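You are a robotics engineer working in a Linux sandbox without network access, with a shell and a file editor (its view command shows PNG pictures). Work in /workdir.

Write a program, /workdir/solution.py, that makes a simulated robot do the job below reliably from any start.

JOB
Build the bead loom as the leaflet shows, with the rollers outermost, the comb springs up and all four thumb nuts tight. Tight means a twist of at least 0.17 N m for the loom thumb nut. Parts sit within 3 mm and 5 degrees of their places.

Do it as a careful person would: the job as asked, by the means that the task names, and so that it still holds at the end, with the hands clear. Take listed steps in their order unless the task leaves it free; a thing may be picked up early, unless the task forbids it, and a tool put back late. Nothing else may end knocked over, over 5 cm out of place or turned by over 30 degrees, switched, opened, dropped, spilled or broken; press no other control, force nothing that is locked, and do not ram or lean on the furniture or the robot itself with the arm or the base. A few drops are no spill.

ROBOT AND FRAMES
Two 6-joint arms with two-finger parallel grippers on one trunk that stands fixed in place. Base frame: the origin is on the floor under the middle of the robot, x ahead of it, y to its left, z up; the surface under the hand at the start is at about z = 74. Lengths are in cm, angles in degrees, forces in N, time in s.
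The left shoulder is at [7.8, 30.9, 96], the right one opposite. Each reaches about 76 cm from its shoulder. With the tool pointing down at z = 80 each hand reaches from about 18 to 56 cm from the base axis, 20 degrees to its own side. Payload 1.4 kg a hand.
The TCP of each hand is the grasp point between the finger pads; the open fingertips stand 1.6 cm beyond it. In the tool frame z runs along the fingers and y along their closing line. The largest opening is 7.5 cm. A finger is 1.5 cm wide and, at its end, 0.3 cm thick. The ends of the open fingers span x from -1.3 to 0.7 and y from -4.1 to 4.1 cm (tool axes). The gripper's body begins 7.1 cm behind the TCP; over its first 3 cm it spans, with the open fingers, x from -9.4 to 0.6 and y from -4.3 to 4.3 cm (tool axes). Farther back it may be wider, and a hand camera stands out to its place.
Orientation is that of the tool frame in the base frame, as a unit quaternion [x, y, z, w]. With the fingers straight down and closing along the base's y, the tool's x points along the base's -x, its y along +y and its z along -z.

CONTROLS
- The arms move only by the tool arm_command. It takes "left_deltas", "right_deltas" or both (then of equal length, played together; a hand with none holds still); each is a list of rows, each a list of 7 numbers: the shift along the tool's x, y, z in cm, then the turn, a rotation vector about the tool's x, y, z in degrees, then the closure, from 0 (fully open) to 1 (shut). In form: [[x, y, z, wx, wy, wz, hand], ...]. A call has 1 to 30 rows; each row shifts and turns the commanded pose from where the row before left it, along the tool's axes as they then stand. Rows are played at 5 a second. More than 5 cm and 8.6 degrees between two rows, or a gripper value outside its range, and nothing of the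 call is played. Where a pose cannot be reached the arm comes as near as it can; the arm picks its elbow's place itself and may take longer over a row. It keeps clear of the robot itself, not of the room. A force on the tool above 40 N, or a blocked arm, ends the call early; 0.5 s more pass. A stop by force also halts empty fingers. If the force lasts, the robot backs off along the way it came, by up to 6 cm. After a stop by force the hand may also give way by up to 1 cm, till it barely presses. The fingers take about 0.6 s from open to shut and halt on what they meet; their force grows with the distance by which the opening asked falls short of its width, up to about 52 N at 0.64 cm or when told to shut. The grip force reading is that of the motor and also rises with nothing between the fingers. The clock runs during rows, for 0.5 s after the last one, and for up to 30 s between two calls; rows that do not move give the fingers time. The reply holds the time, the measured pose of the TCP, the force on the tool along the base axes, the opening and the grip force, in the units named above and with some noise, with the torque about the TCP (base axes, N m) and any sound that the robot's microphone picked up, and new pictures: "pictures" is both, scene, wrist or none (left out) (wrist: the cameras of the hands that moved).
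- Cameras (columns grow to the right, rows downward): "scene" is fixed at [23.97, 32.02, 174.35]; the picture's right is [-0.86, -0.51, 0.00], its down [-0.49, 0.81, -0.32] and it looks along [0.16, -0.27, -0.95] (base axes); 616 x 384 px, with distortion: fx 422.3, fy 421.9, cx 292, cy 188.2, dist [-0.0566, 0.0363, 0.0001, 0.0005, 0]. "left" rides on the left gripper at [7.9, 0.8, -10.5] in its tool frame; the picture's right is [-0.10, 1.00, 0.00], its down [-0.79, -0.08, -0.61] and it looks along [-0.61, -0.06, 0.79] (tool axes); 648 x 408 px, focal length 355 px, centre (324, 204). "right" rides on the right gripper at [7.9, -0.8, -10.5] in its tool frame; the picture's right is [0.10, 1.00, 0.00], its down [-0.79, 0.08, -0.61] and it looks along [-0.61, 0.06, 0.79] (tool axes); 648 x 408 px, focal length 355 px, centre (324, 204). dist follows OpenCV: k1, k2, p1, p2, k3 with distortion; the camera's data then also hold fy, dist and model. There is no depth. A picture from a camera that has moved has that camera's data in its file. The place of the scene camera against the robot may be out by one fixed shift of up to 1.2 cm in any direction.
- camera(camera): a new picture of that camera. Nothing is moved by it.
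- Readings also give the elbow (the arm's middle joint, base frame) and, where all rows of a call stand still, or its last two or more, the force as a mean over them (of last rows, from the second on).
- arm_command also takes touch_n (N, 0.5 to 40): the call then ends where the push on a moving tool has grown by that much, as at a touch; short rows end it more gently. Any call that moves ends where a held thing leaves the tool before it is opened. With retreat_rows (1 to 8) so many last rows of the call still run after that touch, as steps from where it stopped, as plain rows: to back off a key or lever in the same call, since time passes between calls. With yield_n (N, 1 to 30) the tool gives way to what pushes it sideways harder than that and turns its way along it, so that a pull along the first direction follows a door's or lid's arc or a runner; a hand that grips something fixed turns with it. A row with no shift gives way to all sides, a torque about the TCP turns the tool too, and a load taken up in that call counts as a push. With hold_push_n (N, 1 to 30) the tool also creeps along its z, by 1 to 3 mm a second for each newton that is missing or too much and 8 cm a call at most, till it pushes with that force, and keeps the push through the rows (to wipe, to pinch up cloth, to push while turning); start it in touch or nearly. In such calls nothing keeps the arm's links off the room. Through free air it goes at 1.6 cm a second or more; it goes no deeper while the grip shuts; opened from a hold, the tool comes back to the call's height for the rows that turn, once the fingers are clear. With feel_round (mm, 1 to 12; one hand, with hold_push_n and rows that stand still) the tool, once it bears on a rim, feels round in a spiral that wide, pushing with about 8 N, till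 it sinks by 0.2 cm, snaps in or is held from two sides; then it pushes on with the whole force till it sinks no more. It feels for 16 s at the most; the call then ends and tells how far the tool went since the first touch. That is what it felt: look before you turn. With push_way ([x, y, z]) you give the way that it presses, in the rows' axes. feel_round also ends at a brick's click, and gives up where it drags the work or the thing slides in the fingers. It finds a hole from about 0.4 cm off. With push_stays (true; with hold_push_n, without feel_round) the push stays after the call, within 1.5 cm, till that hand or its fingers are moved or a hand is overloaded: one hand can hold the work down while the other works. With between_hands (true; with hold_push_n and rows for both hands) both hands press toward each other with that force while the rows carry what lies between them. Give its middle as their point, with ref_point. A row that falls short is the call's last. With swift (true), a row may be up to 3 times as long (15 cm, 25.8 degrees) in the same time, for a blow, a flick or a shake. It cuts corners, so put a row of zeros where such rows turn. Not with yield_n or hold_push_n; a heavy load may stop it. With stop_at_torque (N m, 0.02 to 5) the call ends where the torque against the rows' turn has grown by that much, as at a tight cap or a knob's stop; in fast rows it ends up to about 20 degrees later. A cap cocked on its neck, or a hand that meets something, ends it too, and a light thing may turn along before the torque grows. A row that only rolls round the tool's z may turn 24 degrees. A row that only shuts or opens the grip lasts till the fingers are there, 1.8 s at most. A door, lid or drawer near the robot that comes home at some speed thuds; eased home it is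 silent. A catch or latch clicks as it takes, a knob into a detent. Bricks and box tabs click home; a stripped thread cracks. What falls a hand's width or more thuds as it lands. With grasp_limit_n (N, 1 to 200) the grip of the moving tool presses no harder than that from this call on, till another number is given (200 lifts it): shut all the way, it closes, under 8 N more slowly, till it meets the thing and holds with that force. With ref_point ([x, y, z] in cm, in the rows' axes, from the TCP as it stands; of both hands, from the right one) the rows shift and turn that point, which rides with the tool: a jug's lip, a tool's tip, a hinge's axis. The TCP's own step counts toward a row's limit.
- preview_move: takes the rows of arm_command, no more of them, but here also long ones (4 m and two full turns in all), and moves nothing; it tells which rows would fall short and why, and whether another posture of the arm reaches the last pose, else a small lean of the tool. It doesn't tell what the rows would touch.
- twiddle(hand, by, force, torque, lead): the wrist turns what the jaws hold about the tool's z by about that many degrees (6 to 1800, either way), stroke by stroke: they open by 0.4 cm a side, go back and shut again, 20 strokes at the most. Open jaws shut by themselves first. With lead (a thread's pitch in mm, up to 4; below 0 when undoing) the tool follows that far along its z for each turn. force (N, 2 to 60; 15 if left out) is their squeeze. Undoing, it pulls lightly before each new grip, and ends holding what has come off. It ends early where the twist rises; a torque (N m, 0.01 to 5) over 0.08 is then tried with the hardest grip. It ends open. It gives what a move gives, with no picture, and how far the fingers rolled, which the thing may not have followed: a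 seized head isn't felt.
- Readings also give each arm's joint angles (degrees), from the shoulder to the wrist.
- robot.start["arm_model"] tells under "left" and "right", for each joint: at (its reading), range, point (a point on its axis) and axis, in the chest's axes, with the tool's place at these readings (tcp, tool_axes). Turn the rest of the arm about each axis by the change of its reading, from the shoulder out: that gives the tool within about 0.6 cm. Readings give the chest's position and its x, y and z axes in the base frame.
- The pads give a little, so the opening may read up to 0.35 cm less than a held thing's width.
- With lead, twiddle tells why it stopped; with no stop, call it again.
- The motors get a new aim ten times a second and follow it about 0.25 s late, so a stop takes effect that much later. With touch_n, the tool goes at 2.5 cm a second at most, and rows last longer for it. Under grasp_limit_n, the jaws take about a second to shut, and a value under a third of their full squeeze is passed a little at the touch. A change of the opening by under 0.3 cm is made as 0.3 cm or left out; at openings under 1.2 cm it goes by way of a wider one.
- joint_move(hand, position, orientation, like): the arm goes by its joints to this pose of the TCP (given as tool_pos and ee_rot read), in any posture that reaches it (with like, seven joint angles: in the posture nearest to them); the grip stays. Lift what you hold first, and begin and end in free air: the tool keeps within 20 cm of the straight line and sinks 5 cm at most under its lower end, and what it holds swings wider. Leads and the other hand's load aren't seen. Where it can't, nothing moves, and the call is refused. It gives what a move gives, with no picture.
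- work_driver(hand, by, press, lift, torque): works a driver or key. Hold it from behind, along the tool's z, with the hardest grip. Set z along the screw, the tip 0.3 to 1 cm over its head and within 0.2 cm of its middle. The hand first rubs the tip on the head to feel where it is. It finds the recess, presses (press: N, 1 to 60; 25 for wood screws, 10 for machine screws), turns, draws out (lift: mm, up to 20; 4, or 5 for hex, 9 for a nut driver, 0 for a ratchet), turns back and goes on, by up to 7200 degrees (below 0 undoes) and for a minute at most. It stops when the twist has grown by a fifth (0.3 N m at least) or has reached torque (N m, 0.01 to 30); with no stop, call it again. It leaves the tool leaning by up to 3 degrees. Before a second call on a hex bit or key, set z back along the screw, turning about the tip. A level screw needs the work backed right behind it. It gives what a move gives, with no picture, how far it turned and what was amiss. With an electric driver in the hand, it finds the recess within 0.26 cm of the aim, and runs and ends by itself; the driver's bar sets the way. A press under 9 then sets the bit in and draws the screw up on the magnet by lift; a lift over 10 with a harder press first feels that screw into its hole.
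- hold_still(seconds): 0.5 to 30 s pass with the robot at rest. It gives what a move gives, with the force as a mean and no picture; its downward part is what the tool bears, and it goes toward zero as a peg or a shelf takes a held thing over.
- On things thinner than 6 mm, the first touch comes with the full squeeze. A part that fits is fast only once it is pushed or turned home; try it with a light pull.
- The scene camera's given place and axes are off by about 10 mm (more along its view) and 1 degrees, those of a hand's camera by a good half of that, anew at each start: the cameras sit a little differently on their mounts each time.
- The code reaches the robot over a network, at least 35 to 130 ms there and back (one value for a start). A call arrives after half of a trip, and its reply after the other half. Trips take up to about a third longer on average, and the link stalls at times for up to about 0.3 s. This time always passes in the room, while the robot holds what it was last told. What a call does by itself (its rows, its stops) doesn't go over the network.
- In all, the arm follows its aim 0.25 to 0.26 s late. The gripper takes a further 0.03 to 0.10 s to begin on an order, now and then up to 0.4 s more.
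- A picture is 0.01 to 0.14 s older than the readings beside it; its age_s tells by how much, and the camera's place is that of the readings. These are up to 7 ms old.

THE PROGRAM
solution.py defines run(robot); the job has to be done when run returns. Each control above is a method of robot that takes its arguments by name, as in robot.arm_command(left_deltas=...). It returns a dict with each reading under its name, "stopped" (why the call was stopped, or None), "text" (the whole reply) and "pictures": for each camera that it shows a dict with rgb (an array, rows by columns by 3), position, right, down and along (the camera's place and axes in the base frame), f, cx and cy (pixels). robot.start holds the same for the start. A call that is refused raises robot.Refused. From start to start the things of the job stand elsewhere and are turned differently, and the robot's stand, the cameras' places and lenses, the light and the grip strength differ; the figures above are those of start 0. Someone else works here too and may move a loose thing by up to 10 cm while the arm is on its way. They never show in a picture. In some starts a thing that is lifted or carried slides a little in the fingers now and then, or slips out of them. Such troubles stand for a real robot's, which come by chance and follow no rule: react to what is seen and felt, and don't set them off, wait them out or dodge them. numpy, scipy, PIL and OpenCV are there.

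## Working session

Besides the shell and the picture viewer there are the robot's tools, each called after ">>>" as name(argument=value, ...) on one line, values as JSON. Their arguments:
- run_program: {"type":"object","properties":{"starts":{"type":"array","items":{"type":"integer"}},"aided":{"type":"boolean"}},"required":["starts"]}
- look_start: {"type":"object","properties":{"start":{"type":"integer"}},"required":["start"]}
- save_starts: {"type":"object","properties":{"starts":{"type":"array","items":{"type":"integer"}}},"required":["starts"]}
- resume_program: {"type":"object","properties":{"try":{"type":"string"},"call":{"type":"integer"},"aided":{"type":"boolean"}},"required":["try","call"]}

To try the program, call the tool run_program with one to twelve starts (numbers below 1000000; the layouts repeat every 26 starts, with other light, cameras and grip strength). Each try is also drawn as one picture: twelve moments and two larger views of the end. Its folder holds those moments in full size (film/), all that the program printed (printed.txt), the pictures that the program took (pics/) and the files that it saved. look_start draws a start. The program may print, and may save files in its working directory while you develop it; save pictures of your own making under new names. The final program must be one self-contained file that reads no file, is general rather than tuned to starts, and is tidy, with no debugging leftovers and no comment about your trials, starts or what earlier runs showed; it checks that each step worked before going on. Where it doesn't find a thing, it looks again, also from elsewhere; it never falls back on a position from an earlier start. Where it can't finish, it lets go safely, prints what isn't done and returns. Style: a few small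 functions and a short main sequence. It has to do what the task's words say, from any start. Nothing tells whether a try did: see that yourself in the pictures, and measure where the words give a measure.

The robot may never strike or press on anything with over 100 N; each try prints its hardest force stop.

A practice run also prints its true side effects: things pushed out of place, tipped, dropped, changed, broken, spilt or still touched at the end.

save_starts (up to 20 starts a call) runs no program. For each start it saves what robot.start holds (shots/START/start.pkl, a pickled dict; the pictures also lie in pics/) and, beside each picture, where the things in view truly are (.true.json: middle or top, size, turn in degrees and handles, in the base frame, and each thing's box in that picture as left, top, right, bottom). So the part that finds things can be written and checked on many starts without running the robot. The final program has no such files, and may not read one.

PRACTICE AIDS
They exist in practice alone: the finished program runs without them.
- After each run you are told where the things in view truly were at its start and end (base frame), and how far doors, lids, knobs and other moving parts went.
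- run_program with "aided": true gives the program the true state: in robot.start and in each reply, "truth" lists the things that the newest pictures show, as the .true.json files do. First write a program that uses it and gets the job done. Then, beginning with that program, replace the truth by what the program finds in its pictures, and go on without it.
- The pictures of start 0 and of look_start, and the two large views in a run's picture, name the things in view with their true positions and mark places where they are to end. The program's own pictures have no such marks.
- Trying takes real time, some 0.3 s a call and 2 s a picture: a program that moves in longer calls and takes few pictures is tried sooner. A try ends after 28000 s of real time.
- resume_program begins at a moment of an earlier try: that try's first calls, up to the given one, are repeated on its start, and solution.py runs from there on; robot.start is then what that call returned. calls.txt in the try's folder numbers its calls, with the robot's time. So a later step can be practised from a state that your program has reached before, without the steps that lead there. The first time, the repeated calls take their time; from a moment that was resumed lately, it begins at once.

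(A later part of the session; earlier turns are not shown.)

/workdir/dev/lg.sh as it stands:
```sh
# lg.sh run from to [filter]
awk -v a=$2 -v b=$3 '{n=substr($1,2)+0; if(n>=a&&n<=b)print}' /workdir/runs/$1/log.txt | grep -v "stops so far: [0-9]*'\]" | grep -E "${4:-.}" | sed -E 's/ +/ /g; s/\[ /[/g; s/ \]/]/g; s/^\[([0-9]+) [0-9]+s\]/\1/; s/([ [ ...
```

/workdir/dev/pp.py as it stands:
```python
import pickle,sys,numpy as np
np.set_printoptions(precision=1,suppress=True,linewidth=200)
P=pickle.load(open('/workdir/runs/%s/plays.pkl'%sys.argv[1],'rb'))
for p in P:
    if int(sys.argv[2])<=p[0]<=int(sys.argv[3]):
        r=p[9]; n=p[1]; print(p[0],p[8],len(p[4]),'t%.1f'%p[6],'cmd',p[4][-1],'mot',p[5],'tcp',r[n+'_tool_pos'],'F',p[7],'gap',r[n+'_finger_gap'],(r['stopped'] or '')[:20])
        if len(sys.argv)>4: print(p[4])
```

```bash
cd /workdir; W=130 bash dev/lg.sh 025_start75 1030 1200 'LOWER|settle|sink h|bear h|nutmiss|SCREW|fast|plan|CAP' | head -70; echo; W=130 bash dev/lg.sh 025_start63 676 797 'LOWER|settle|h [0-9]|plan|FRAME' | head -50
```

```text
1032 plan thumb nut right seat 0 cost 2.4 w 2.4 pick [55.07 -15.65 75.99] [.38 .07 -.92] put z [.07 .38 -.92]
1039 settle in 1 miss [-.05 .03 -.58 -.2 .3 .09]
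1041 settle in 1 miss [.01 -.01 -.19 -.23 .39 .09]
1046 nutmiss [-.25 -.15 2.06] perp 1.43 tilt [-.25 .62] truth []
1048 nutmiss [-.18 -.11 1.46] perp 1.04 tilt [-.11 .3] truth []
1056 settle in 8 miss [.41 .19 -1.13 .08 -.37 .03]
1058 nutmiss [-.1 -.09 1.48] perp 1.07 tilt [-.11 .27] truth []
1066 settle in 8 miss [.36 .18 -1.16 .04 -.37 -.04]
1067 nutmiss [-.05 -.07 1.46] perp 1.07 tilt [.06 .19] truth []
1075 settle in 8 miss [.28 .13 -1.16 -.08 -.17 -.04]
1077 nutmiss [.02 -.06 1.47] perp 1.09 tilt [.14 .13] truth []
1085 settle in 8 miss [.17 .18 -1.16 -.19 -.18 .01]
1086 nutmiss [.06 -.04 1.48] perp 1.12 tilt [.16 -.01] truth []
1094 settle in 8 miss [.18 . -1.19 -.25 -.03 -.12]
1096 nutmiss [.16 .03 1.46] perp 1.16 tilt [.32 -.05] truth []
1104 settle in 8 miss [-.04 .09 -1.16 -.35 .11 -.03]
1105 nutmiss [.38 .08 1.57] perp 1.33 tilt [.4 -.28] truth []
1113 settle in 8 miss [-.39 -.1 -1.2 -.52 .29 .]
1115 nutmiss [.68 .19 1.49] perp 1.46 tilt [.56 -.44] truth []
1115 LOWER off [.68 .19 2.07] [.56 -.44 .]
1116 sink h 1.93 xy [.67 .3] [.55 -.22 .13] F [-4.3 -3.3 5.4]
1117 bear h 1.97 xy [.72 .27] [.71 -.25 .14] F [-5.8 -2.3 1.7]
1118 bear h 1.87 xy [.65 .31] [.57 -.16 .22] F [-1.7 -.6 10.3]
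1120 nutmiss [.7 .22 1.49] perp 1.48 tilt [.57 -.3] truth []
1121 SCREW stop .05 of 70 went [-.24 -.21 -.11 -.73 .3 -69.96] T [.05 -.02 .05] F [-5. -2. 2.5] gap 2.25 grip 51.3 lag [.42 2.41 -
1122 v242 CAP n94 e0.53 c0.91 at [51.59 -5.61 81.28] d [.01 -.03 .13] [.28 .23 -.17]
1125 v243 CAP n94 e0.51 c0.88 at [51.58 -5.59 81.18] d [. -. .03] [.25 -.21 -.25]
1125 fast False
1128 nutmiss [.96 .24 1.66] perp 1.73 tilt [.57 -.37] truth []
1136 settle in 8 miss [-.79 -.1 -1.16 -.57 .3 -.06]
1138 nutmiss [1.11 .29 1.47] perp 1.73 tilt [.61 -.43] truth []
1146 settle in 8 miss [-.88 -.14 -1.18 -.71 .42 -.06]
1147 nutmiss [1.14 .33 1.46] perp 1.77 tilt [.71 -.66] truth []
1155 settle in 8 miss [-.92 -.23 -1.16 -.77 .73 -.08]
1157 nutmiss [1.2 .47 1.55] perp 1.92 tilt [.63 -.93] truth []
1165 settle in 8 miss [-1.17 -.33 -1.24 -.76 1.16 -.03]
1166 nutmiss [1.54 .41 1.45] perp 2.07 tilt [.91 -.97] truth []
1174 settle in 8 miss [-1.55 -.39 -1.17 -1.08 1.38 -.11]
1176 nutmiss [1.81 .53 1.46] perp 2.32 tilt [1.12 -1.46] truth []
1184 settle in 8 miss [-1.76 -.33 -1.15 -1.25 1.75 .01]
1185 nutmiss [2.04 .57 1.43] perp 2.50 tilt [1.31 -1.76] truth []
1193 settle in 8 miss [-1.18 -.45 -.97 -1.19 1.67 -.22]
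1195 nutmiss [1.39 .6 1.17] perp 1.90 tilt [1.2 -1.66] truth []
1195 LOWER off [1.39 .6 1.75] [1.2 -1.66 .]
1196 sink h 1.61 xy [1.43 .66] [1.19 -1.68 .04] F [-2.9 -2.9 2.8]
1197 bear h 1.63 xy [1.53 .63] [1.41 -1.8 .11] F [-2.5 -1. 1.9]
1198 bear h 1.52 xy [1.53 .7] [1.25 -1.88 .07] F [1. -.1 7.2]
1200 nutmiss [1.67 .62 1.1] perp 2.09 tilt [1.27 -2.04] truth []

676 v119 FRAME n167 e0.93 c1.00 at [47.49 5.25 74.11] d [-.11 .06 .11] [-.12 -.03 -.04]
676 plan cheek left seat 3 cost .0 w 1.4 pick [53.8 34.38 79.99] [-. -. -1.] put z [-. . -1.]
683 settle in 2 miss [-.17 .12 -.52 .33 .52 .14]
685 settle in 1 miss [-.02 .12 .22 .15 -.31 .03]
692 v123 FRAME n148 e0.89 c1.00 at [47.47 5.37 74.02] d [-.02 .12 .02] [-.17 .08 -.15]
694 v124 FRAME n146 e0.89 c1.00 at [47.47 5.46 73.99] d [-. .09 -.01] [-.2 .1 -.08]
696 settle in 2 miss [-.03 -. -.44 -.66 .31 .]
697 v125 FRAME n154 e0.88 c1.00 at [47.44 5.33 74.01] d [-.03 -.13 .01] [-.21 .12 -.09]
700 settle in 3 miss [.01 .01 -.41 -.6 .23 .06]
701 v126 FRAME n153 e0.88 c1.00 at [47.4 5.31 73.98] d [-.03 -.02 -.02] [-.18 .11 -.03]
701 settle in 0 miss [-.03 -.02 -.43 -.52 .25 -.02]
701 LOWER off [.25 -.03 1.88] [.52 -.25 .02]
701 rest h 1.88 xy [.25 -.03] [.52 -.25 .02] F [-.1 -.2 -.7]
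702 sink h 1.57 xy [.11 -.08] [.6 .16 -.14] F [-1.2 1. 4.3]
703 bear h 1.58 xy [.21 .06] [.53 .08 .29] F [-.6 .7 3.4]
704 bear h 1.48 xy [.18 .01] [.69 .11 .05] F [-1.7 . 7.1]
706 v127 FRAME n145 e0.88 c1.00 at [47.47 5.46 74.] d [.07 .16 .] [-.19 .1 .11]
706 rest h 1.62 xy [.16 -.04] [.55 .13 .1] F [-.8 .9 .7]
708 v128 FRAME n153 e0.91 c1.00 at [47.49 5.52 73.99] d [.02 .05 -.01] [-.15 .09 .09]
712 settle in 4 miss [. -. -.41 -1.05 .21 -.03]
713 v129 FRAME n150 e0.90 c1.00 at [47.43 5.37 74.01] d [-.06 -.15 .01] [-.17 .13 -.16]
714 settle in 1 miss [-.03 .02 -.41 -.65 .19 -.21]
715 v130 FRAME n152 e0.85 c1.00 at [47.48 5.47 73.98] d [.05 .1 -.02] [-.23 .08 .06]
715 settle in 0 miss [-. .05 -.44 -.67 .11 -.31]
715 LOWER off [.23 .02 1.89] [.67 -.11 .31]
715 rest h 1.89 xy [.23 .02] [.67 -.11 .31] F [-.9 -.4 -.4]
716 sink h 1.59 xy [.06 -.04] [.79 .32 .12] F [-2.8 -.1 3.7]
717 bear h 1.61 xy [.14 -.11] [.65 .18 .2] F [-1.4 .8 3.5]
718 bear h 1.52 xy [.13 -.1] [.85 .22 .11] F [.2 .6 6.6]
720 v131 FRAME n145 e0.87 c1.00 at [47.5 5.47 74.01] d [.02 -. .01] [-.19 .11 .08]
720 rest h 1.64 xy [.16 .03] [.66 .18 .22] F [-.8 .1 .7]
722 v132 FRAME n158 e0.86 c1.00 at [47.5 5.5 74.02] d [-. .04 .02] [-.2 .09 .07]
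723 settle in 1 miss [-.01 .02 -.41 -.12 .01 -.03]
724 v133 FRAME n149 e0.90 c1.00 at [47.47 5.48 74.02] d [-.03 -.02 .02] [-.2 .15 -.08]
724 settle in 0 miss [-.02 . -.4 -.1 .06 -.14]
724 LOWER off [.23 -.16 1.85] [.1 -.06 .14]
724 rest h 1.85 xy [.23 -.16] [.1 -.06 .14] F [-.5 -.7 -.5]
725 sink h 1.54 xy [.11 -.26] [.16 .27 -.01] F [-1.5 1.2 2.9]
726 bear h 1.55 xy [.12 -.21] [.07 .28 .24] F [-2.2 1.2 2.7]
727 bear h 1.46 xy [.16 -.18] [.27 .27 .12] F [-.5 -.3 7.5]
728 v134 FRAME n146 e0.87 c1.00 at [47.42 5.34 74.] d [-.05 -.14 .] [-.18 .15 -.16]
728 rest h 1.63 xy [.14 -.15] [.11 .26 .17] F [-2.1 .5 2.2]
730 v135 FRAME n149 e0.87 c1.00 at [47.42 5.33 74.01] d [-. -.01 .01] [-.17 .11 -.03]
733 settle in 3 miss [-.04 .02 -.35 .05 -.05 .23]
735 v136 FRAME n147 e0.89 c1.00 at [47.49 5.45 74.02] d [.07 .12 .02] [-.2 .06 .19]
739 settle in 4 miss [-.01 .03 -.38 -.47 -.01 .11]
740 v137 FRAME n152 e0.87 c1.00 at [47.51 5.51 73.99] d [.02 .06 -.01] [-.19 .09 .07]
740 settle in 0 miss [-.02 -.04 -.41 -.41 -. .02]
740 LOWER off [.24 -.01 1.86] [.41 . -.02]
740 rest h 1.86 xy [.24 -.01] [.41 . -.02] F [-.1 -.5 .]
```

```bash
cd /workdir; cat dev/sv.py | head -30; python3 dev/sv.py 025_start63 1 2 - 126p 127p 131p 137p; cp view/a.png view/b.png; W=130 bash dev/lg.sh 025_start75 1046 1060 'FRAME|NUT'; python3 dev/pp.py 025_start75 1047 1060 | cut -c1-170
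```

```text
# sv.py run sc cols crop|- n[p][h]...
exec(open('/workdir/dev/lib.py').read())
d=glob.glob('/workdir/runs/'+sys.argv[1]+'*')[0]; sc=int(sys.argv[2]); crop=None if sys.argv[4]=='-' else list(map(int,sys.argv[4].split(',')))
montage([shown(d,int(a.strip('ph')),sc,crop,'p' in a,'h' in a) for a in sys.argv[5:]],int(sys.argv[3]))
1046 v232 NUT n62 e0.89 c1.00 at [51.31 -5.77 85.32] d [. -. -.01] [-. -.02 -.]
1046 v232 FRAME n140 e0.91 c0.93 at [47.1 6.87 73.99] d [.07 -.03 -.01] [-.12 -.12 -.06]
1048 v233 NUT n62 e0.92 c0.97 at [51.41 -5.72 84.72] d [-. -. -.] [-. -.02 -.]
1048 v233 FRAME n143 e0.92 c1.00 at [47.09 6.88 74.01] d [-.01 .01 .01] [-.09 -.04 .07]
1058 v234 NUT n62 e0.89 c0.97 at [51.49 -5.71 84.71] d [-. -. -.] [. -.02 .]
1058 v234 FRAME n143 e0.90 c0.97 at [47.12 6.89 73.99] d [.03 .01 -.01] [-.02 -.14 -.06]
1047 follow 7 t1958.9 cmd [25.3 56.5 52.5 58.5 20.3 57.9] mot [25.3 55.1 50.4 61.4 20.4 57.9] tcp [52.09, -5.62, 86.15] F [0.8, -0.2, 5.6] gap 2.25 
1048 rest 2 t1959.9 cmd [25.5 54.7 50.2 60.9 21.1 58.5] mot [25.4 55.  50.3 61.5 20.5 58. ] tcp [52.08, -5.54, 86.29] F [-0.5, -0.4, 1.5] gap 2.25 
1049 sink 4 t1961.5 cmd [25.4 57.7 50.1 61.  21.  58.4] mot [25.4 55.1 50.4 61.4 20.5 58. ] tcp [52.05, -5.54, 86.14] F [-0.7, -1.0, 2.9] gap 2.25 
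1050 sink 4 t1962.8 cmd [25.5 57.7 50.2 60.9 21.  58.4] mot [25.4 55.2 50.3 61.4 20.5 58. ] tcp [52.06, -5.54, 86.13] F [-2.0, -0.9, 3.2] gap 2.25 
1051 sink 4 t1964.2 cmd [25.4 57.7 50.1 60.9 21.  58.4] mot [25.4 55.2 50.3 61.4 20.5 58. ] tcp [52.07, -5.53, 86.13] F [-2.2, -1.5, 3.1] gap 2.25 
1052 sink 4 t1965.6 cmd [25.5 57.7 50.1 60.9 21.  58.4] mot [25.4 55.2 50.3 61.4 20.5 58. ] tcp [52.07, -5.53, 86.13] F [-2.1, -1.5, 3.3] gap 2.25 
1053 sink 4 t1966.9 cmd [25.4 57.7 50.1 60.9 21.  58.4] mot [25.4 55.2 50.3 61.4 20.5 58. ] tcp [52.08, -5.53, 86.13] F [-3.5, -1.7, 2.9] gap 2.25 
1054 sink 4 t1968.3 cmd [25.5 57.7 50.1 60.9 21.  58.4] mot [25.4 55.2 50.3 61.4 20.5 58. ] tcp [52.08, -5.52, 86.13] F [-3.1, -1.1, 2.8] gap 2.25 
1055 sink 4 t1969.6 cmd [25.4 57.7 50.1 60.9 21.  58.4] mot [25.4 55.2 50.2 61.4 20.5 58. ] tcp [52.09, -5.52, 86.13] F [-2.6, -1.8, 4.3] gap 2.25 
1056 sink 4 t1971.0 cmd [25.5 57.8 50.  60.9 21.  58.4] mot [25.4 55.2 50.2 61.4 20.5 58. ] tcp [52.09, -5.51, 86.13] F [-2.6, -1.8, 4.7] gap 2.25 
1058 rest 2 t1972.7 cmd [25.5 54.7 50.  60.9 21.  58.5] mot [25.4 55.1 50.2 61.4 20.5 58. ] tcp [52.16, -5.53, 86.29] F [0.8, 0.2, -0.5] gap 2.25 
1059 sink 4 t1974.4 cmd [25.4 57.8 50.  60.9 21.  58.4] mot [25.4 55.2 50.2 61.4 20.5 58. ] tcp [52.1, -5.52, 86.14] F [-0.6, -0.9, 3.9] gap 2.25 
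1060 sink 4 t1975.7 cmd [25.5 57.8 50.  60.9 21.  58.4] mot [25.4 55.2 50.2 61.4 20.5 58. ] tcp [52.1, -5.5, 86.14] F [-2.2, -1.7, 4.9] gap 2.25 
```

```bash
cd /workdir; python3 dev/sv.py 025_start75 1 2 - 232p 233 234p 250
```

```text
(no output)
```

View /workdir/view/b.png

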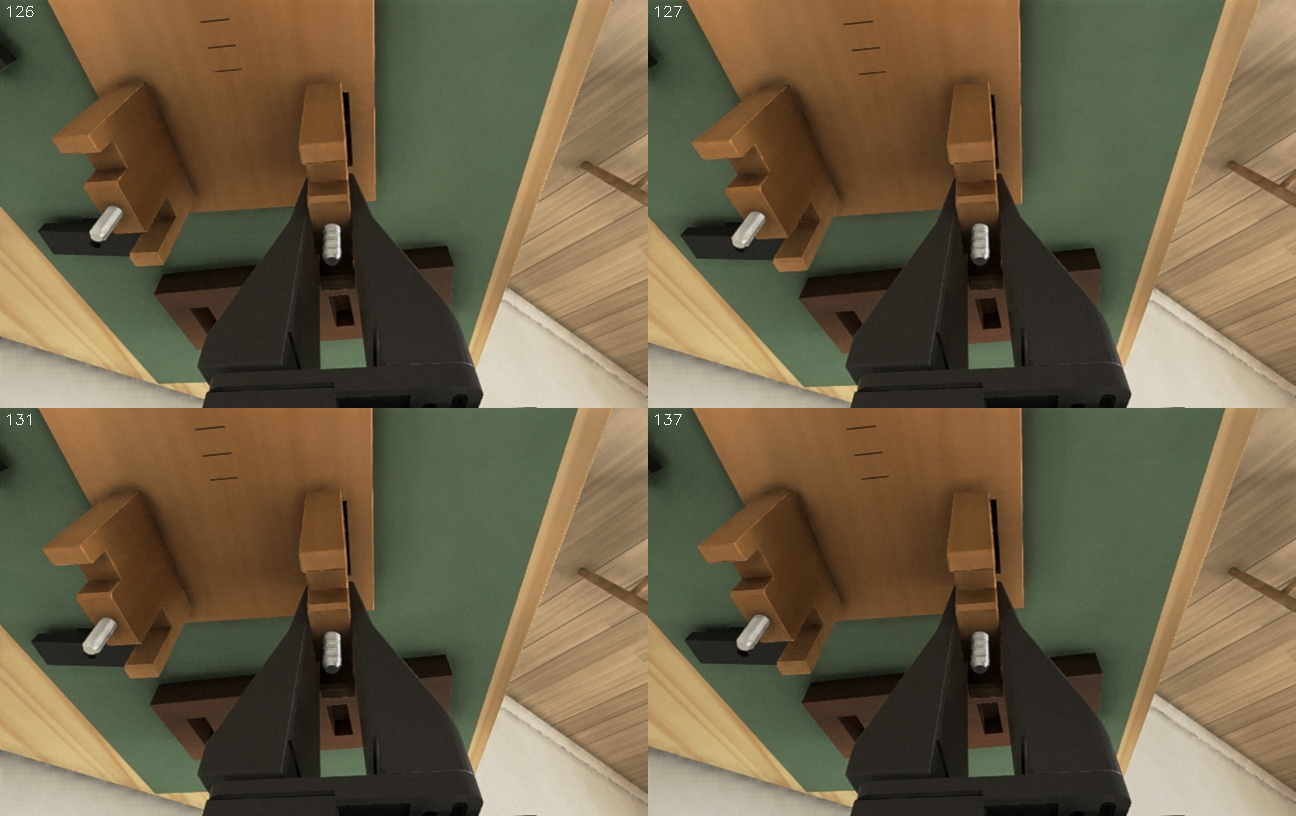

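View /workdir/view/a.png

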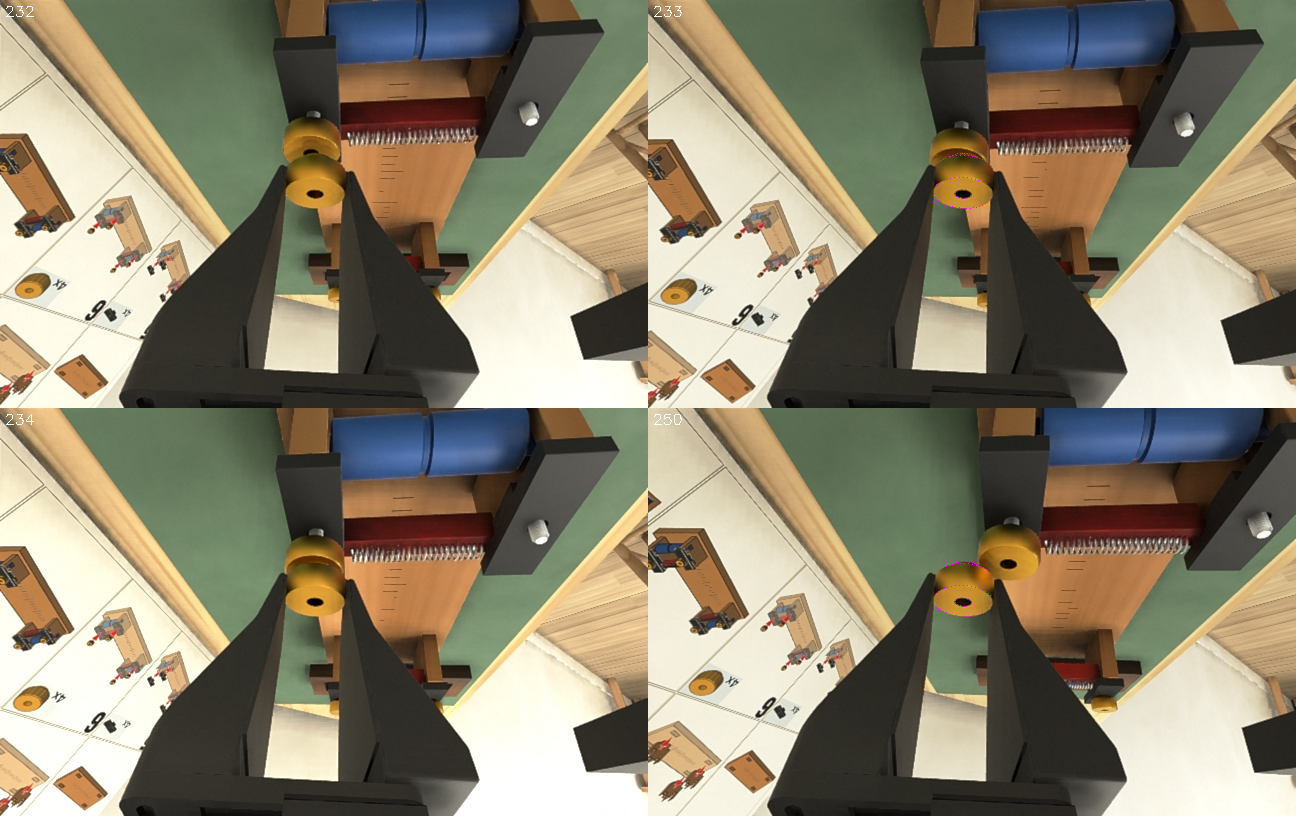

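```bash
cd /workdir; W=140 bash dev/lg.sh 025_start75 985 1032 | tail -50 | grep -v settle; W=140 bash dev/lg.sh 025_start63 676 702 'CHEEK|proof|taken'; python3 dev/sv.py 025_start63 2 2 150,50,500,330 122h 126h
```

```text
986 v219 FRAME n74 e0.92 c0.99 at [47.13 6.91 74.08] d [-.06 -.14 .08] [-.01 -.13 -.23]
986 v219 NUT n74 e0.88 c1.00 at [42.67 19.41 82.78] d [. -.02 -.06] [-.11 .04 -.01]
986 NUT [-.02 -.02 .13 -.12 -.08] truth []
989 SCREW stop .14 of 210 went [.07 .01 -.06 -.52 -.67 150.37] T [-.03 .04 .14] F [1.8 -2.2 2.8] gap 2.25 grip 24.3 lag [.56 -.99 .91 -.35 -
993 v220 FRAME n69 e0.91 c0.98 at [47.16 7.03 74.07] d [.03 .13 .07] [-.02 -.13 .14]
993 v220 NUT n74 e0.95 c1.00 at [42.67 19.52 82.73] d [.01 -.02 -.05] [-.16 . -.02]
993 NUT [-.01 -.02 .08 -.18 -.13] truth []
996 SCREW stop .13 of 2 went [-.02 -.04 -.06 .13 .13 -1.54] T [-.04 -.02 .13] F [-1. -.1 .7] gap 2.22 grip 51.3 lag [.01 1.74 -.76 .95 .52 -
997 SCREW stop .18 of 3 went [.02 -.05 -.01 .01 .09 -2.1] T [-.05 -.02 .18] F [-.8 -.1 1.6] gap 2.22 grip 51.1 lag [-.02 1.75 -.67 .87 .63 -
998 SCREW stop .2 of 4 went [-. -.05 -.01 . .06 -2.39] T [-.06 -.04 .2] F [-1.9 . .9] gap 2.22 grip 50.5 lag [-.02 1.87 -.86 .93 .64 -2.1]
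999 SCREW stop .18 of 4 went [.04 .03 . .02 .15 -2.96] T [-.06 -.07 .18] F [-2.7 .8 1.5] gap 2.22 grip 51.0 lag [-.08 1.76 -.66 .7 .64 -1.99
1000 SCREW stop .25 of 5 went [. .02 -.01 -.01 .02 -3.33] T [-.04 -.06 .25] F [-3.3 -.8 2.] gap 2.22 grip 51.1 lag [-.08 1.97 -1.01 .93 .65 
1001 SCREW stop .29 of 5 went [. -.02 . -.02 .07 -3.41] T [. -.02 .29] F [-3.3 .2 2.] gap 2.22 grip 51.0 lag [-.06 2.02 -1.05 .82 .66 -2.79]
1002 SCREW stop .36 of 6 went [.05 .02 .01 -.01 .17 -3.72] T [. -.09 .36] F [-2.4 1. 1.8] gap 2.22 grip 51.0 lag [-.58 1.91 -.85 .58 .65 -2.
1003 SCREW stop .41 of 6 went [.04 -.01 .01 .04 .46 -3.35] T [.02 -.13 .41] F [-2.6 .5 1.9] gap 2.22 grip 51.2 lag [-.56 1.7 -.54 .15 .65 -3
1005 CHECKPOINT tight real 2649 cpu 121
1005 PLAN_NEXT
1005 plan thumb nut right seat 0 cost 3.8 w 2.4 pick [62.93 -26.96 76.07] [.5 .06 -.87] put z [.09 .49 -.87]
1005 TAKE
1010 v221 NUT n88 e0.90 c0.99 at [63.68 -27.03 74.67] d [-.05 -.16 -.02] [-.02 .01 .08]
1012 v222 NUT n94 e0.83 c0.99 at [63.68 -27.11 74.67] d [-. -.07 .] [-.04 -.07 -.12]
1012 v222 NUT n93 e0.91 c0.99 at [63.73 -27.1 74.63] d [.05 -.07 -.03] [-.83 -1.35 -.37]
1018 v223 NUT n69 e0.90 c0.97 at [63.55 -27.2 76.64] d [.05 .01 .02] [-.07 .07 .]
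1018 taken F [.8 .3 -.5] gap 2.28 lag [.12 -.42 -.25 -.64 .44 .46]
1018 CHECKPOINT taken real 2674 cpu 123
1018 PUT
1019 TEXT arm_command stopped in row 24 (right hand): the held thing left the tool; the commanded pose is now the measured one ['stopped in 
1020 TROUBLE in put stopped in row 24 (right hand): the held thing left the tool; the commanded pose is now the measured one
1020 PRINT thumb nut: stopped in row 24 (right hand): the held thing left the tool; the commanded pose is now the measured one
1020 CHECKPOINT trouble real 2679 cpu 123
1020 RECOVER
1024 v224 FRAME n227 e0.96 c0.99 at [47.03 6.9 74.01] d [-.13 -.14 .01] [-.02 .03 .11]
1026 v225 patch NUT 228 n17 e0.88 c0.90 [59.46 -2.44 75.18 89.15 14.36 14.37]
1028 v226 patch NUT 228 n19 e0.89 c0.96 [55.53 1.87 75.18 80.31 48.17 48.19]
1028 v226 patch NUT 228 n17 e0.82 c0.96 [54.45 .5 76.91 -. -.01 -78.29]
1030 v227 patch NUT 364 n25 e0.68 c0.98 [60.42 -8.43 75.19 24.99 113.54 113.56]
1032 v228 patch NUT 831 n25 e0.84 c0.89 [54.62 4.8 74.71 .02 -.01 123.43]
1032 v228 patch NUT 831 n24 e0.92 c0.88 [53.82 2.12 76.91 -. .03 -148.42]
1032 PLAN_NEXT
1032 plan thumb nut right seat 0 cost 2.4 w 2.4 pick [55.07 -15.65 75.99] [.38 .07 -.92] put z [.07 .38 -.92]
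1032 TAKE
676 v119 CHEEK n127 e0.92 c1.00 at [43.23 -7.32 76.42] d [-.01 .02 .09] [.33 .34 -.37]
676 v119 CHEEK n135 e0.85 c1.00 at [43.23 -7.31 76.42] d [-.01 . -.] [.09 .15 -.11]
676 proof .07
679 v120 CHEEK n151 e0.85 c1.00 at [54.18 34.51 76.04] d [.38 .13 .06] [.14 .02 1.13]
679 v120 CHEEK n149 e0.87 c1.00 at [54.15 34.78 76.3] d [.34 .4 .32] [1.58 .16 .83]
679 v120 CHEEK n154 e0.86 c0.98 at [54.17 34.53 76.08] d [-.02 .02 .04] [.05 .11 -.44]
679 proof .26
681 v121 CHEEK n158 e0.84 c1.00 at [54.25 34.42 76.09] d [.07 -.09 .05] [.06 -.08 -.22]
681 v121 CHEEK n158 e0.82 c1.00 at [54.25 34.66 76.31] d [.07 .15 .27] [1.22 -.19 -.54]
681 v121 CHEEK n157 e0.84 c0.98 at [54.24 34.44 76.12] d [-.01 .02 .03] [.02 .06 -.26]
681 proof .27
689 v122 CHEEK n115 e0.78 c0.99 at [54.3 34.51 78.24] d [. .14 -.04] [.15 -.02 -.11]
689 v122 CHEEK n118 e0.86 c0.99 at [54.3 34.6 78.29] d [-. .23 .01] [.65 -.11 -.17]
689 v122 CHEEK n117 e0.77 c0.99 at [54.3 34.67 78.34] d [.01 .3 .06] [.98 -.03 .01]
689 taken F [.5 .4 -1.2] gap 1.33 lag [.07 -.37 -.28 -.47 .5 .51]
689 CHECKPOINT taken real 1392 cpu 67
692 v123 CHEEK n117 e0.87 c0.98 at [42.63 17.55 79.66] d [-.01 -. .] [-. .04 -.07]
694 v124 CHEEK n118 e0.84 c0.99 at [42.83 17.79 78.48] d [. -. .] [-.01 .02 .06]
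694 v124 CHEEK n118 e0.83 c0.99 at [42.82 17.78 78.5] d [-. -.02 .01] [-.08 .03 .08]
694 v124 CHEEK n118 e0.82 c0.99 at [42.82 17.76 78.5] d [-. -.04 .02] [-.21 .04 .1]
694 v124 CHEEK n118 e0.82 c0.99 at [42.82 17.75 78.51] d [-.01 -.05 .03] [-.26 .06 .14]
697 v125 CHEEK n118 e0.86 c0.98 at [43.01 17.79 78.06] d [-.01 -. .] [-.02 .02 -.04]
701 v126 CHEEK n118 e0.81 c0.98 at [42.98 17.72 78.04] d [-. -. .] [-.01 .01 -.]
701 v126 CHEEK n118 e0.81 c0.98 at [42.98 17.68 78.07] d [-.01 -.05 .04] [-.17 .04 -.02]
701 v126 CHEEK n117 e0.79 c0.98 at [42.98 17.63 78.1] d [-.01 -.1 .07] [-.49 .06 -.07]
701 v126 CHEEK n118 e0.81 c0.98 at [42.97 17.6 78.12] d [-.01 -.13 .09] [-.63 .1 -.07]
```

View /workdir/view/a.png

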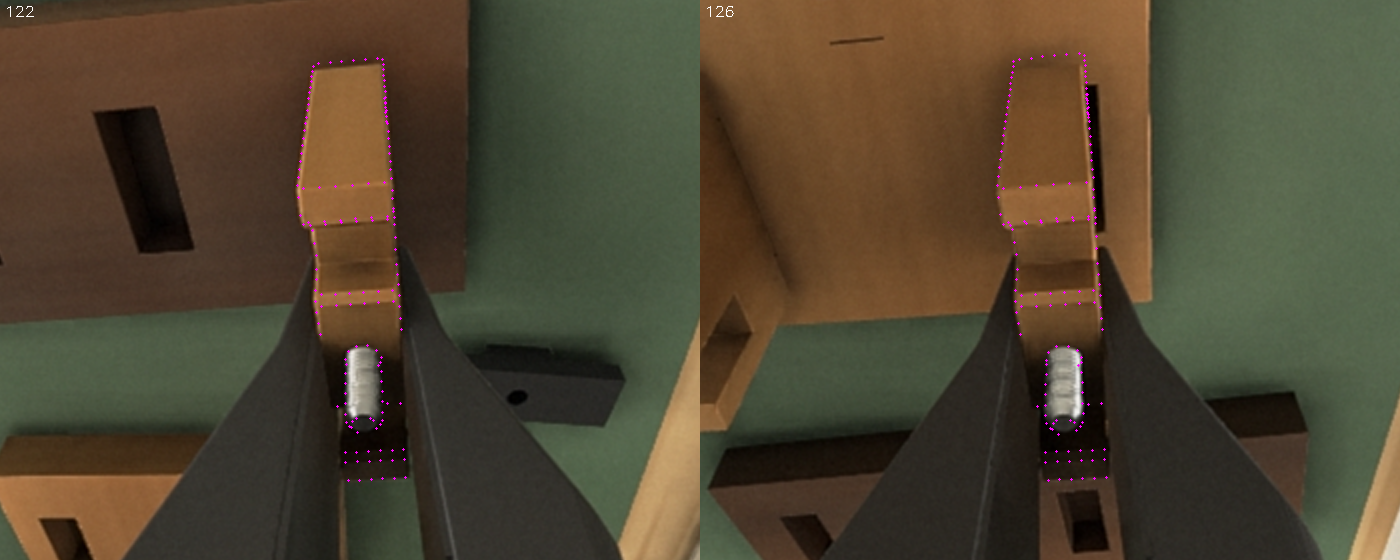

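```bash
cd /workdir; cat src/c_vision.py; cat dev/lib.py
```

```text
# ---------------------------------------------------------------- vision

def colour_masks(rgb, mat):
    """Where each colour shows, judged against the colour of the green mat, and that colour."""
    light = np.log(cv2.GaussianBlur(rgb, (0, 0), 0.9) + 4)
    red, blue = light[..., 0] - light[..., 1], light[..., 2] - light[..., 1]
    green = (red < -0.07) & (blue < -0.08) & (rgb[..., 1] > 40)
    if green.mean() > 0.02:
        mat = np.median(light[green], 0)
    red, blue = red - mat[0] + mat[1], blue - mat[2] + mat[1]
    bright = (light - mat).max(2)
    warmth = blue + 1.35 * red
    return mat, {
        "blue": blue - red > 0.55,
        "red": red + 0.5 * blue > 0.75,
        "yellow": blue < -0.56,
        "glare": rgb[..., :2].min(2) > 215,
        "wood": (red > 0.44) & (warmth < 0.55) & (blue > -0.56),
        "brown": (red > 0.37) & (red < 0.75) & (warmth > 0.55) & (bright < 0.3),
        "grey": (abs(red - 0.19) < 0.11) & (abs(blue - 0.2) < 0.13) & (bright < 0.4),
        "black": (abs(red - 0.19) < 0.11) & (abs(blue - 0.2) < 0.13) & (bright < -0.2),
    }


def sample(image, pixels):
    flat = pixels.reshape(len(pixels), -1, 2).astype(np.float32)
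    values = cv2.remap(image, flat[..., 0], flat[..., 1], cv2.INTER_LINEAR, borderMode=cv2.BORDER_REPLICATE)
    return values.reshape(pixels.shape[:-1] + image.shape[2:])


@dataclass
class Match:
    """A body fitted to a picture: how much of it shows, and how well its edges and colour agree."""
    pose: np.ndarray
    seen: int = 0
    edges: float = 0.0
    colour: float = 0.0
    closeness: float = 0.0
    step: np.ndarray = None
    information: np.ndarray = None

    @property
    def score(self):
        return self.closeness * self.colour * self.seen / (self.seen + 8)

    @property
    def good(self):
        return self.seen >= 12 and self.edges > 0.55 and self.colour > (0.35 if self.edges > 0.8 and self.seen > 50 else 0.6)


class View:
    """A picture from a hand's camera, whose pose is `eye`; `hand` lists the bodies of that hand."""

    def __init__(self, picture, eye, hand, mat):
        rgb = picture["rgb"].astype(np.float32)
        self.eye, self.hand = eye, hand
        self.focal, self.middle = picture["f"], np.array([picture["cx"], picture["cy"]]) - 0.5
        self.size = np.array(rgb.shape[1::-1])
        self.image = np.sqrt(cv2.GaussianBlur(rgb, (0, 0), 0.7) + 4) * 20
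        self.mat, self.masks = colour_masks(rgb, mat)
        self.masks["black"] &= ~self.cover(hand, 3)
        self.masks["any wood"] = self.masks["wood"] | self.masks["brown"]
        self._blurred = {}

    def project(self, points):
        local = (points - spot(self.eye)) @ self.eye[:3, :3]
        return local[..., :2] / np.maximum(local[..., 2:], 0.3) * self.focal + self.middle

    def on_plane(self, pixels, height):
        rays = rotate(self.eye, np.c_[(pixels - self.middle) / self.focal, np.ones(len(pixels))])
        return spot(self.eye) + rays * (height - self.eye[Z, 3]) / np.minimum(rays[:, 2:], -1e-3)

    def cover(self, bodies, margin=0):
        """The pixels that the bodies take up."""
        mask = np.zeros(self.size[::-1], np.uint8)
        for shape, pose in bodies:
            for piece in shape.pieces:
                outline = cv2.convexHull((self.project(carry(pose, piece)) * 8).astype(np.int32))
                cv2.fillConvexPoly(mask, outline, 1, shift=3)
        return cv2.dilate(mask, np.ones((2 * margin + 1,) * 2)) > 0

    def shows(self, points, bodies):
        """Which points lie in the picture and behind none of the bodies."""
        pixels = self.project(points)
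        shown = ((pixels > 3) & (pixels < self.size - 4)).all(1) & ((points - spot(self.eye)) @ self.eye[:3, Z] > 3)
        for shape, pose in [*self.hand, *bodies]:
            back = inv(pose)
            shown[shown] = ~shape.hides(carry(back, points[shown]), spot(back @ self.eye), 0.12)
        return shown

    def visible_edges(self, shape, pose, bodies):
        """Indices of the edge samples that show, and which of them lie on the outline."""
        eye = spot(inv(pose) @ self.eye)
        points, normals = shape.edges[:, :3], shape.edges[:, 6:].reshape(-1, 2, 3)
        facing = (normals * unit(eye - points)[:, None]).sum(2)
        outline = facing[:, 0] * facing[:, 1] < 0
        crease = ((normals[:, 0] * normals[:, 1]).sum(1) < 0.75) | shape.on_rim
        index = np.flatnonzero(outline | (crease & (facing.min(1) > 0.12)))
        index = index[~shape.hides(points[index], eye, -0.02 - shape.bevel)]
        index = index[self.shows(carry(pose, points[index]), bodies)]
        return index, outline[index]

    def edge_pixels(self, edges, pose):
        """Pixels of edge samples and the normals there, pointing out of the body."""
        pixels = self.project(carry(pose, edges[:, :3]))
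        along = unit(self.project(carry(pose, edges[:, :3] + 0.01 * edges[:, 3:6])) - pixels)
        outward = self.project(carry(pose, edges[:, :3] + 0.01 * (edges[:, 6:9] + edges[:, 9:]))) - pixels
        normals = along[:, ::-1] * [1, -1]
        return pixels, normals * np.where((normals * outward).sum(1, keepdims=True) < 0, -1, 1)

    def contrasts(self, pixels, normals, reach):
        """Offsets along the normals, the picture's contrast at each, and where that has its peaks."""
        offsets = np.arange(-reach - 1, reach + 1.1, 0.5)
        line = pixels[:, None] + offsets[:, None] * normals[:, None]
        profile = sum(sample(self.image, line + k * normals[:, None, ::-1] * [1, -1]) for k in (-1.2, 0, 1.2)) / 3
        slope = norm(profile[:, 2:] - profile[:, :-2], axis=2)
        peaks = np.where((slope[:, 1:-1] >= slope[:, :-2]) & (slope[:, 1:-1] > slope[:, 2:]), slope[:, 1:-1], 0)
        return offsets[1:-1], slope, np.pad(peaks, ((0, 0), (1, 1)))

    def nearest_edges(self, pixels, normals, reach):
        """Offset along each normal to the most marked edge near by, and its contrast."""
        offsets, slope, peaks = self.contrasts(pixels, normals, reach)
        best = np.maximum((peaks ** 0.5 * np.exp(-0.5 * (offsets / reach) ** 2)).argmax(1), 1)
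        before, peak, after = (slope[np.arange(len(best)), best + k] for k in (-1, 0, 1))
        fine = np.clip(0.25 * (before - after) / np.minimum(before - 2 * peak + after, -1e-6), -0.5, 0.5)
        return offsets[best] + fine, np.where(peaks.max(1) > 0, peak, 0)

    def blurred(self, colour, blur):
        if (colour, blur) not in self._blurred:
            self._blurred[colour, blur] = cv2.GaussianBlur(self.masks[colour].astype(np.float32), (0, 0), blur)
        return self._blurred[colour, blur]

    def colour_share(self, shape, colour, pose, bodies):
        points = carry(pose, shape.core)
        points = points[self.shows(points, [*bodies, *((trim, pose) for trim in shape.trim)])]
        if not len(points):
            return 0.0
        coloured, glaring = (sample(self.blurred(name, 0.5), self.project(points)) for name in (colour, "glare"))
        return coloured.sum() / max(np.maximum(coloured, 1 - glaring).sum(), 0.15 * len(points))

    def locate(self, shape, colour, guess, spread, bodies=(), axes=None):
        """Finds a body near a guess. The spread is the doubt in shift and turn, along the axes of a pose or the world's."""
        frame = np.eye(4) if axes is None else axes.copy()
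        frame[:3, 3] = carry(guess, shape.centre)[0]
        bodies = [(other, pose) for other, pose in bodies if self.may_hide(other, pose, frame, shape.radius)]
        fit = Fit(self, shape, colour, guess, frame, np.array(spread, float), bodies)
        best = fit.refine(np.zeros(6))
        for _ in range(3):
            if best.edges < 0.9 or best.colour < 0.8:
                best = max(best, fit.refine(fit.by_colour()), key=lambda match: match.score)
        for _ in range(3):
            if best.seen >= 12 and best.colour > 0.5 and best.closeness < 0.85:
                best = max(best, fit.refine(fit.by_edges(best.step), (2, 2, 2)), key=lambda match: match.score)
        return best

    def locate_within(self, shape, colour, guess, spreads, bodies=(), axes=None):
        """Tries ever wider spreads; a wider one has to give a clearly better match."""
        best = Match(guess)
        for spread in spreads:
            if not (best.good and best.edges > 0.85):
                match = self.locate(shape, colour, guess, spread, bodies, axes)
                best = match if match.score > best.score + 0.06 else best
        return best

    def may_hide(self, shape, pose, target, radius):
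        ray, away = spot(target) - spot(self.eye), carry(pose, shape.centre)[0] - spot(self.eye)
        return norm(away - ray * np.clip(away @ ray / (ray @ ray), 0, 1)) < shape.radius + radius + 2


@dataclass
class Fit:
    """The search for a body in a view. Its poses are steps from the guess, along the axes of the frame."""
    view: View
    shape: Shape
    colour: str
    guess: np.ndarray
    frame: np.ndarray
    spread: np.ndarray
    bodies: list

    def pose(self, steps):
        return about(self.frame, twist(steps)) @ self.guess

    def edges(self, step):
        """For the edge samples that show: pixels, normals, shift along these for each step, and which are sure to stand out."""
        index, outline = self.view.visible_edges(self.shape, self.pose(step), self.bodies)
        pixels, normals = self.view.edge_pixels(self.shape.edges[index], self.pose(step))
        moved = self.view.project(carry(self.pose(step + np.eye(6) * 1e-3), self.shape.edges[index, :3]))
        return pixels, normals, ((moved - pixels) * normals).sum(2).T / 1e-3, outline | self.shape.on_rim[index]

    def by_colour(self):
        """The step that lays the outline best on the coloured patch."""
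        view, shape, step, width = self.view, self.shape, np.zeros(6), self.spread
        scale = view.focal / norm(spot(self.guess) - spot(view.eye))
        for count in (2500, 800, 400):
            index, outline = view.visible_edges(shape, self.pose(step), self.bodies)
            edges = shape.edges[index[outline & shape.coloured[index]]]
            if len(edges) < 8:
                break
            edges = edges[::1 + len(edges) // 120]
            normals = view.edge_pixels(edges, self.pose(step))[1]
            blur = np.clip(np.round(0.3 * scale * max(width[:3].max(), 0.01 * shape.radius * width[3:].max())), 1, 12)
            steps = step + RANDOM.normal(size=(count, 6)) * width
            pixels = view.project(carry(self.pose(steps), edges[:, :3]))
            mask = view.blurred(self.colour, blur)
            score = (sample(mask, pixels - blur * normals) - sample(mask, pixels + blur * normals)).mean(1)
            step, width = steps[(score - 0.004 * ((steps / self.spread) ** 2).sum(1)).argmax()], width * 0.35
        return step

    def by_edges(self, start, reach=12):
        """The step near by that lays most edges on edges of the picture, looking farthest where the fit is held least."""
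        pixels, normals, slopes, _ = self.edges(start)
        offsets, _, peaks = self.view.contrasts(pixels, normals, reach)
        near = np.exp(-(offsets[:, None] - offsets) ** 2 / 1.2)
        votes = np.pad((np.clip((peaks - 3) / 6, 0, 1)[..., None] * near).max(1), ((0, 0), (1, 1)))
        scatter = np.linalg.cholesky(inv(slopes.T @ slopes / (0.5 * len(slopes)) + np.diag(self.spread ** -2.0))).T
        steps = np.zeros((1, 6))
        for width in (2.5, 0.8, 0.3):
            steps = np.vstack([steps, steps[RANDOM.integers(len(steps), size=1500)] + RANDOM.normal(size=(1500, 6)) @ scatter * width])
            columns = np.clip(np.rint((steps @ slopes.T - offsets[0]) * 2).astype(int) + 1, 0, len(offsets) + 1)
            score = votes[np.arange(len(slopes)), columns].sum(1) - 0.2 * (((start + steps) / self.spread) ** 2).sum(1)
            steps = steps[np.argsort(-score)[:12]]
        return start + steps[0]

    def refine(self, step, reaches=(4, 3, 2, 2)):
        """Draws the body's edges to the nearest ones in the picture."""
        prior = np.diag(6 / self.spread ** 2)
        for reach in reaches:
            pixels, normals, slopes, sure = self.edges(step)
            if sure.sum() < 8:
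                return Match(self.guess)
            offsets, contrast = self.view.nearest_edges(pixels, normals, reach)
            trust = np.clip((contrast - 4) / 12, 0, 1) * np.where(sure, 1, 0.5)
            change = np.zeros(6)
            for _ in range(6):
                misses = offsets - slopes @ change
                weights = trust / (1 + (misses / (reach / 4)) ** 2)
                information = slopes.T @ (weights[:, None] * slopes)
                change = np.linalg.solve(information + prior, slopes.T @ (weights * offsets) - prior @ step)
            step = step + change
        agree = ((abs(misses) < 1) & (contrast > 6))[sure].mean()
        closeness = (np.exp(-(misses / 0.9) ** 2) * np.clip((contrast - 3) / 4, 0, 1)).mean() - 0.04 * step @ prior @ step / len(sure)
        share = self.view.colour_share(self.shape, self.colour, self.pose(step), self.bodies)
        return Match(self.pose(step), sure.sum(), agree, share, closeness, step, information)


import glob
exec(''.join(open(f).read() for f in sorted(glob.glob('/workdir/src/*.py'))))
import pickle,sys,json,time,os
np.set_printoptions(precision=2,suppress=True,linewidth=200)
def load_view(d,n):
    v=pickle.load(open('%s/v%03d.pkl'%(d,n),'rb')); pic=dict(v['pic']); pic['rgb']=cv2.imdecode(pic['rgb'],cv2.IMREAD_UNCHANGED)
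    view=View(pic,v['eye'],hand_bodies(v['tool'],v['gap']),v['mat']); view.rgb=pic['rgb']; view.tool=v['tool']; return view
def shown(d,n,sc=1,crop=None,plain=False,hand=False):
    view=load_view(d,n); img=cv2.resize(view.rgb,None,fx=sc,fy=sc,interpolation=cv2.INTER_CUBIC).copy()
    if not plain:
        last={}
        for m in pickle.load(open(d+'/matches.pkl','rb')):
            if m[0]==n and m[1] in globals(): last[m[1]]=m
        for shape,pose in [(globals()[k],m[3]) for k,m in last.items()]+(view.hand if hand else []):
            i,_=view.visible_edges(shape,pose,[])
            for p in view.project(carry(pose,shape.edges[i,:3])): cv2.circle(img,tuple(((p+.5)*sc).astype(int).tolist()),1 if sc>1 else 0,(255,0,255),-1)
    if crop: img=img[crop[1]*sc:crop[3]*sc,crop[0]*sc:crop[2]*sc].copy()
    cv2.putText(img,str(n),(4,16),0,.5,(255,255,255)); return img
def montage(imgs,cols,path='/workdir/view/a.png'):
    imgs=list(imgs)+[np.zeros_like(imgs[0])]*(-len(imgs)%cols)
    cv2.imwrite(path,np.vstack([np.hstack(imgs[i:i+cols]) for i in range(0,len(imgs),cols)])[...,::-1])
```

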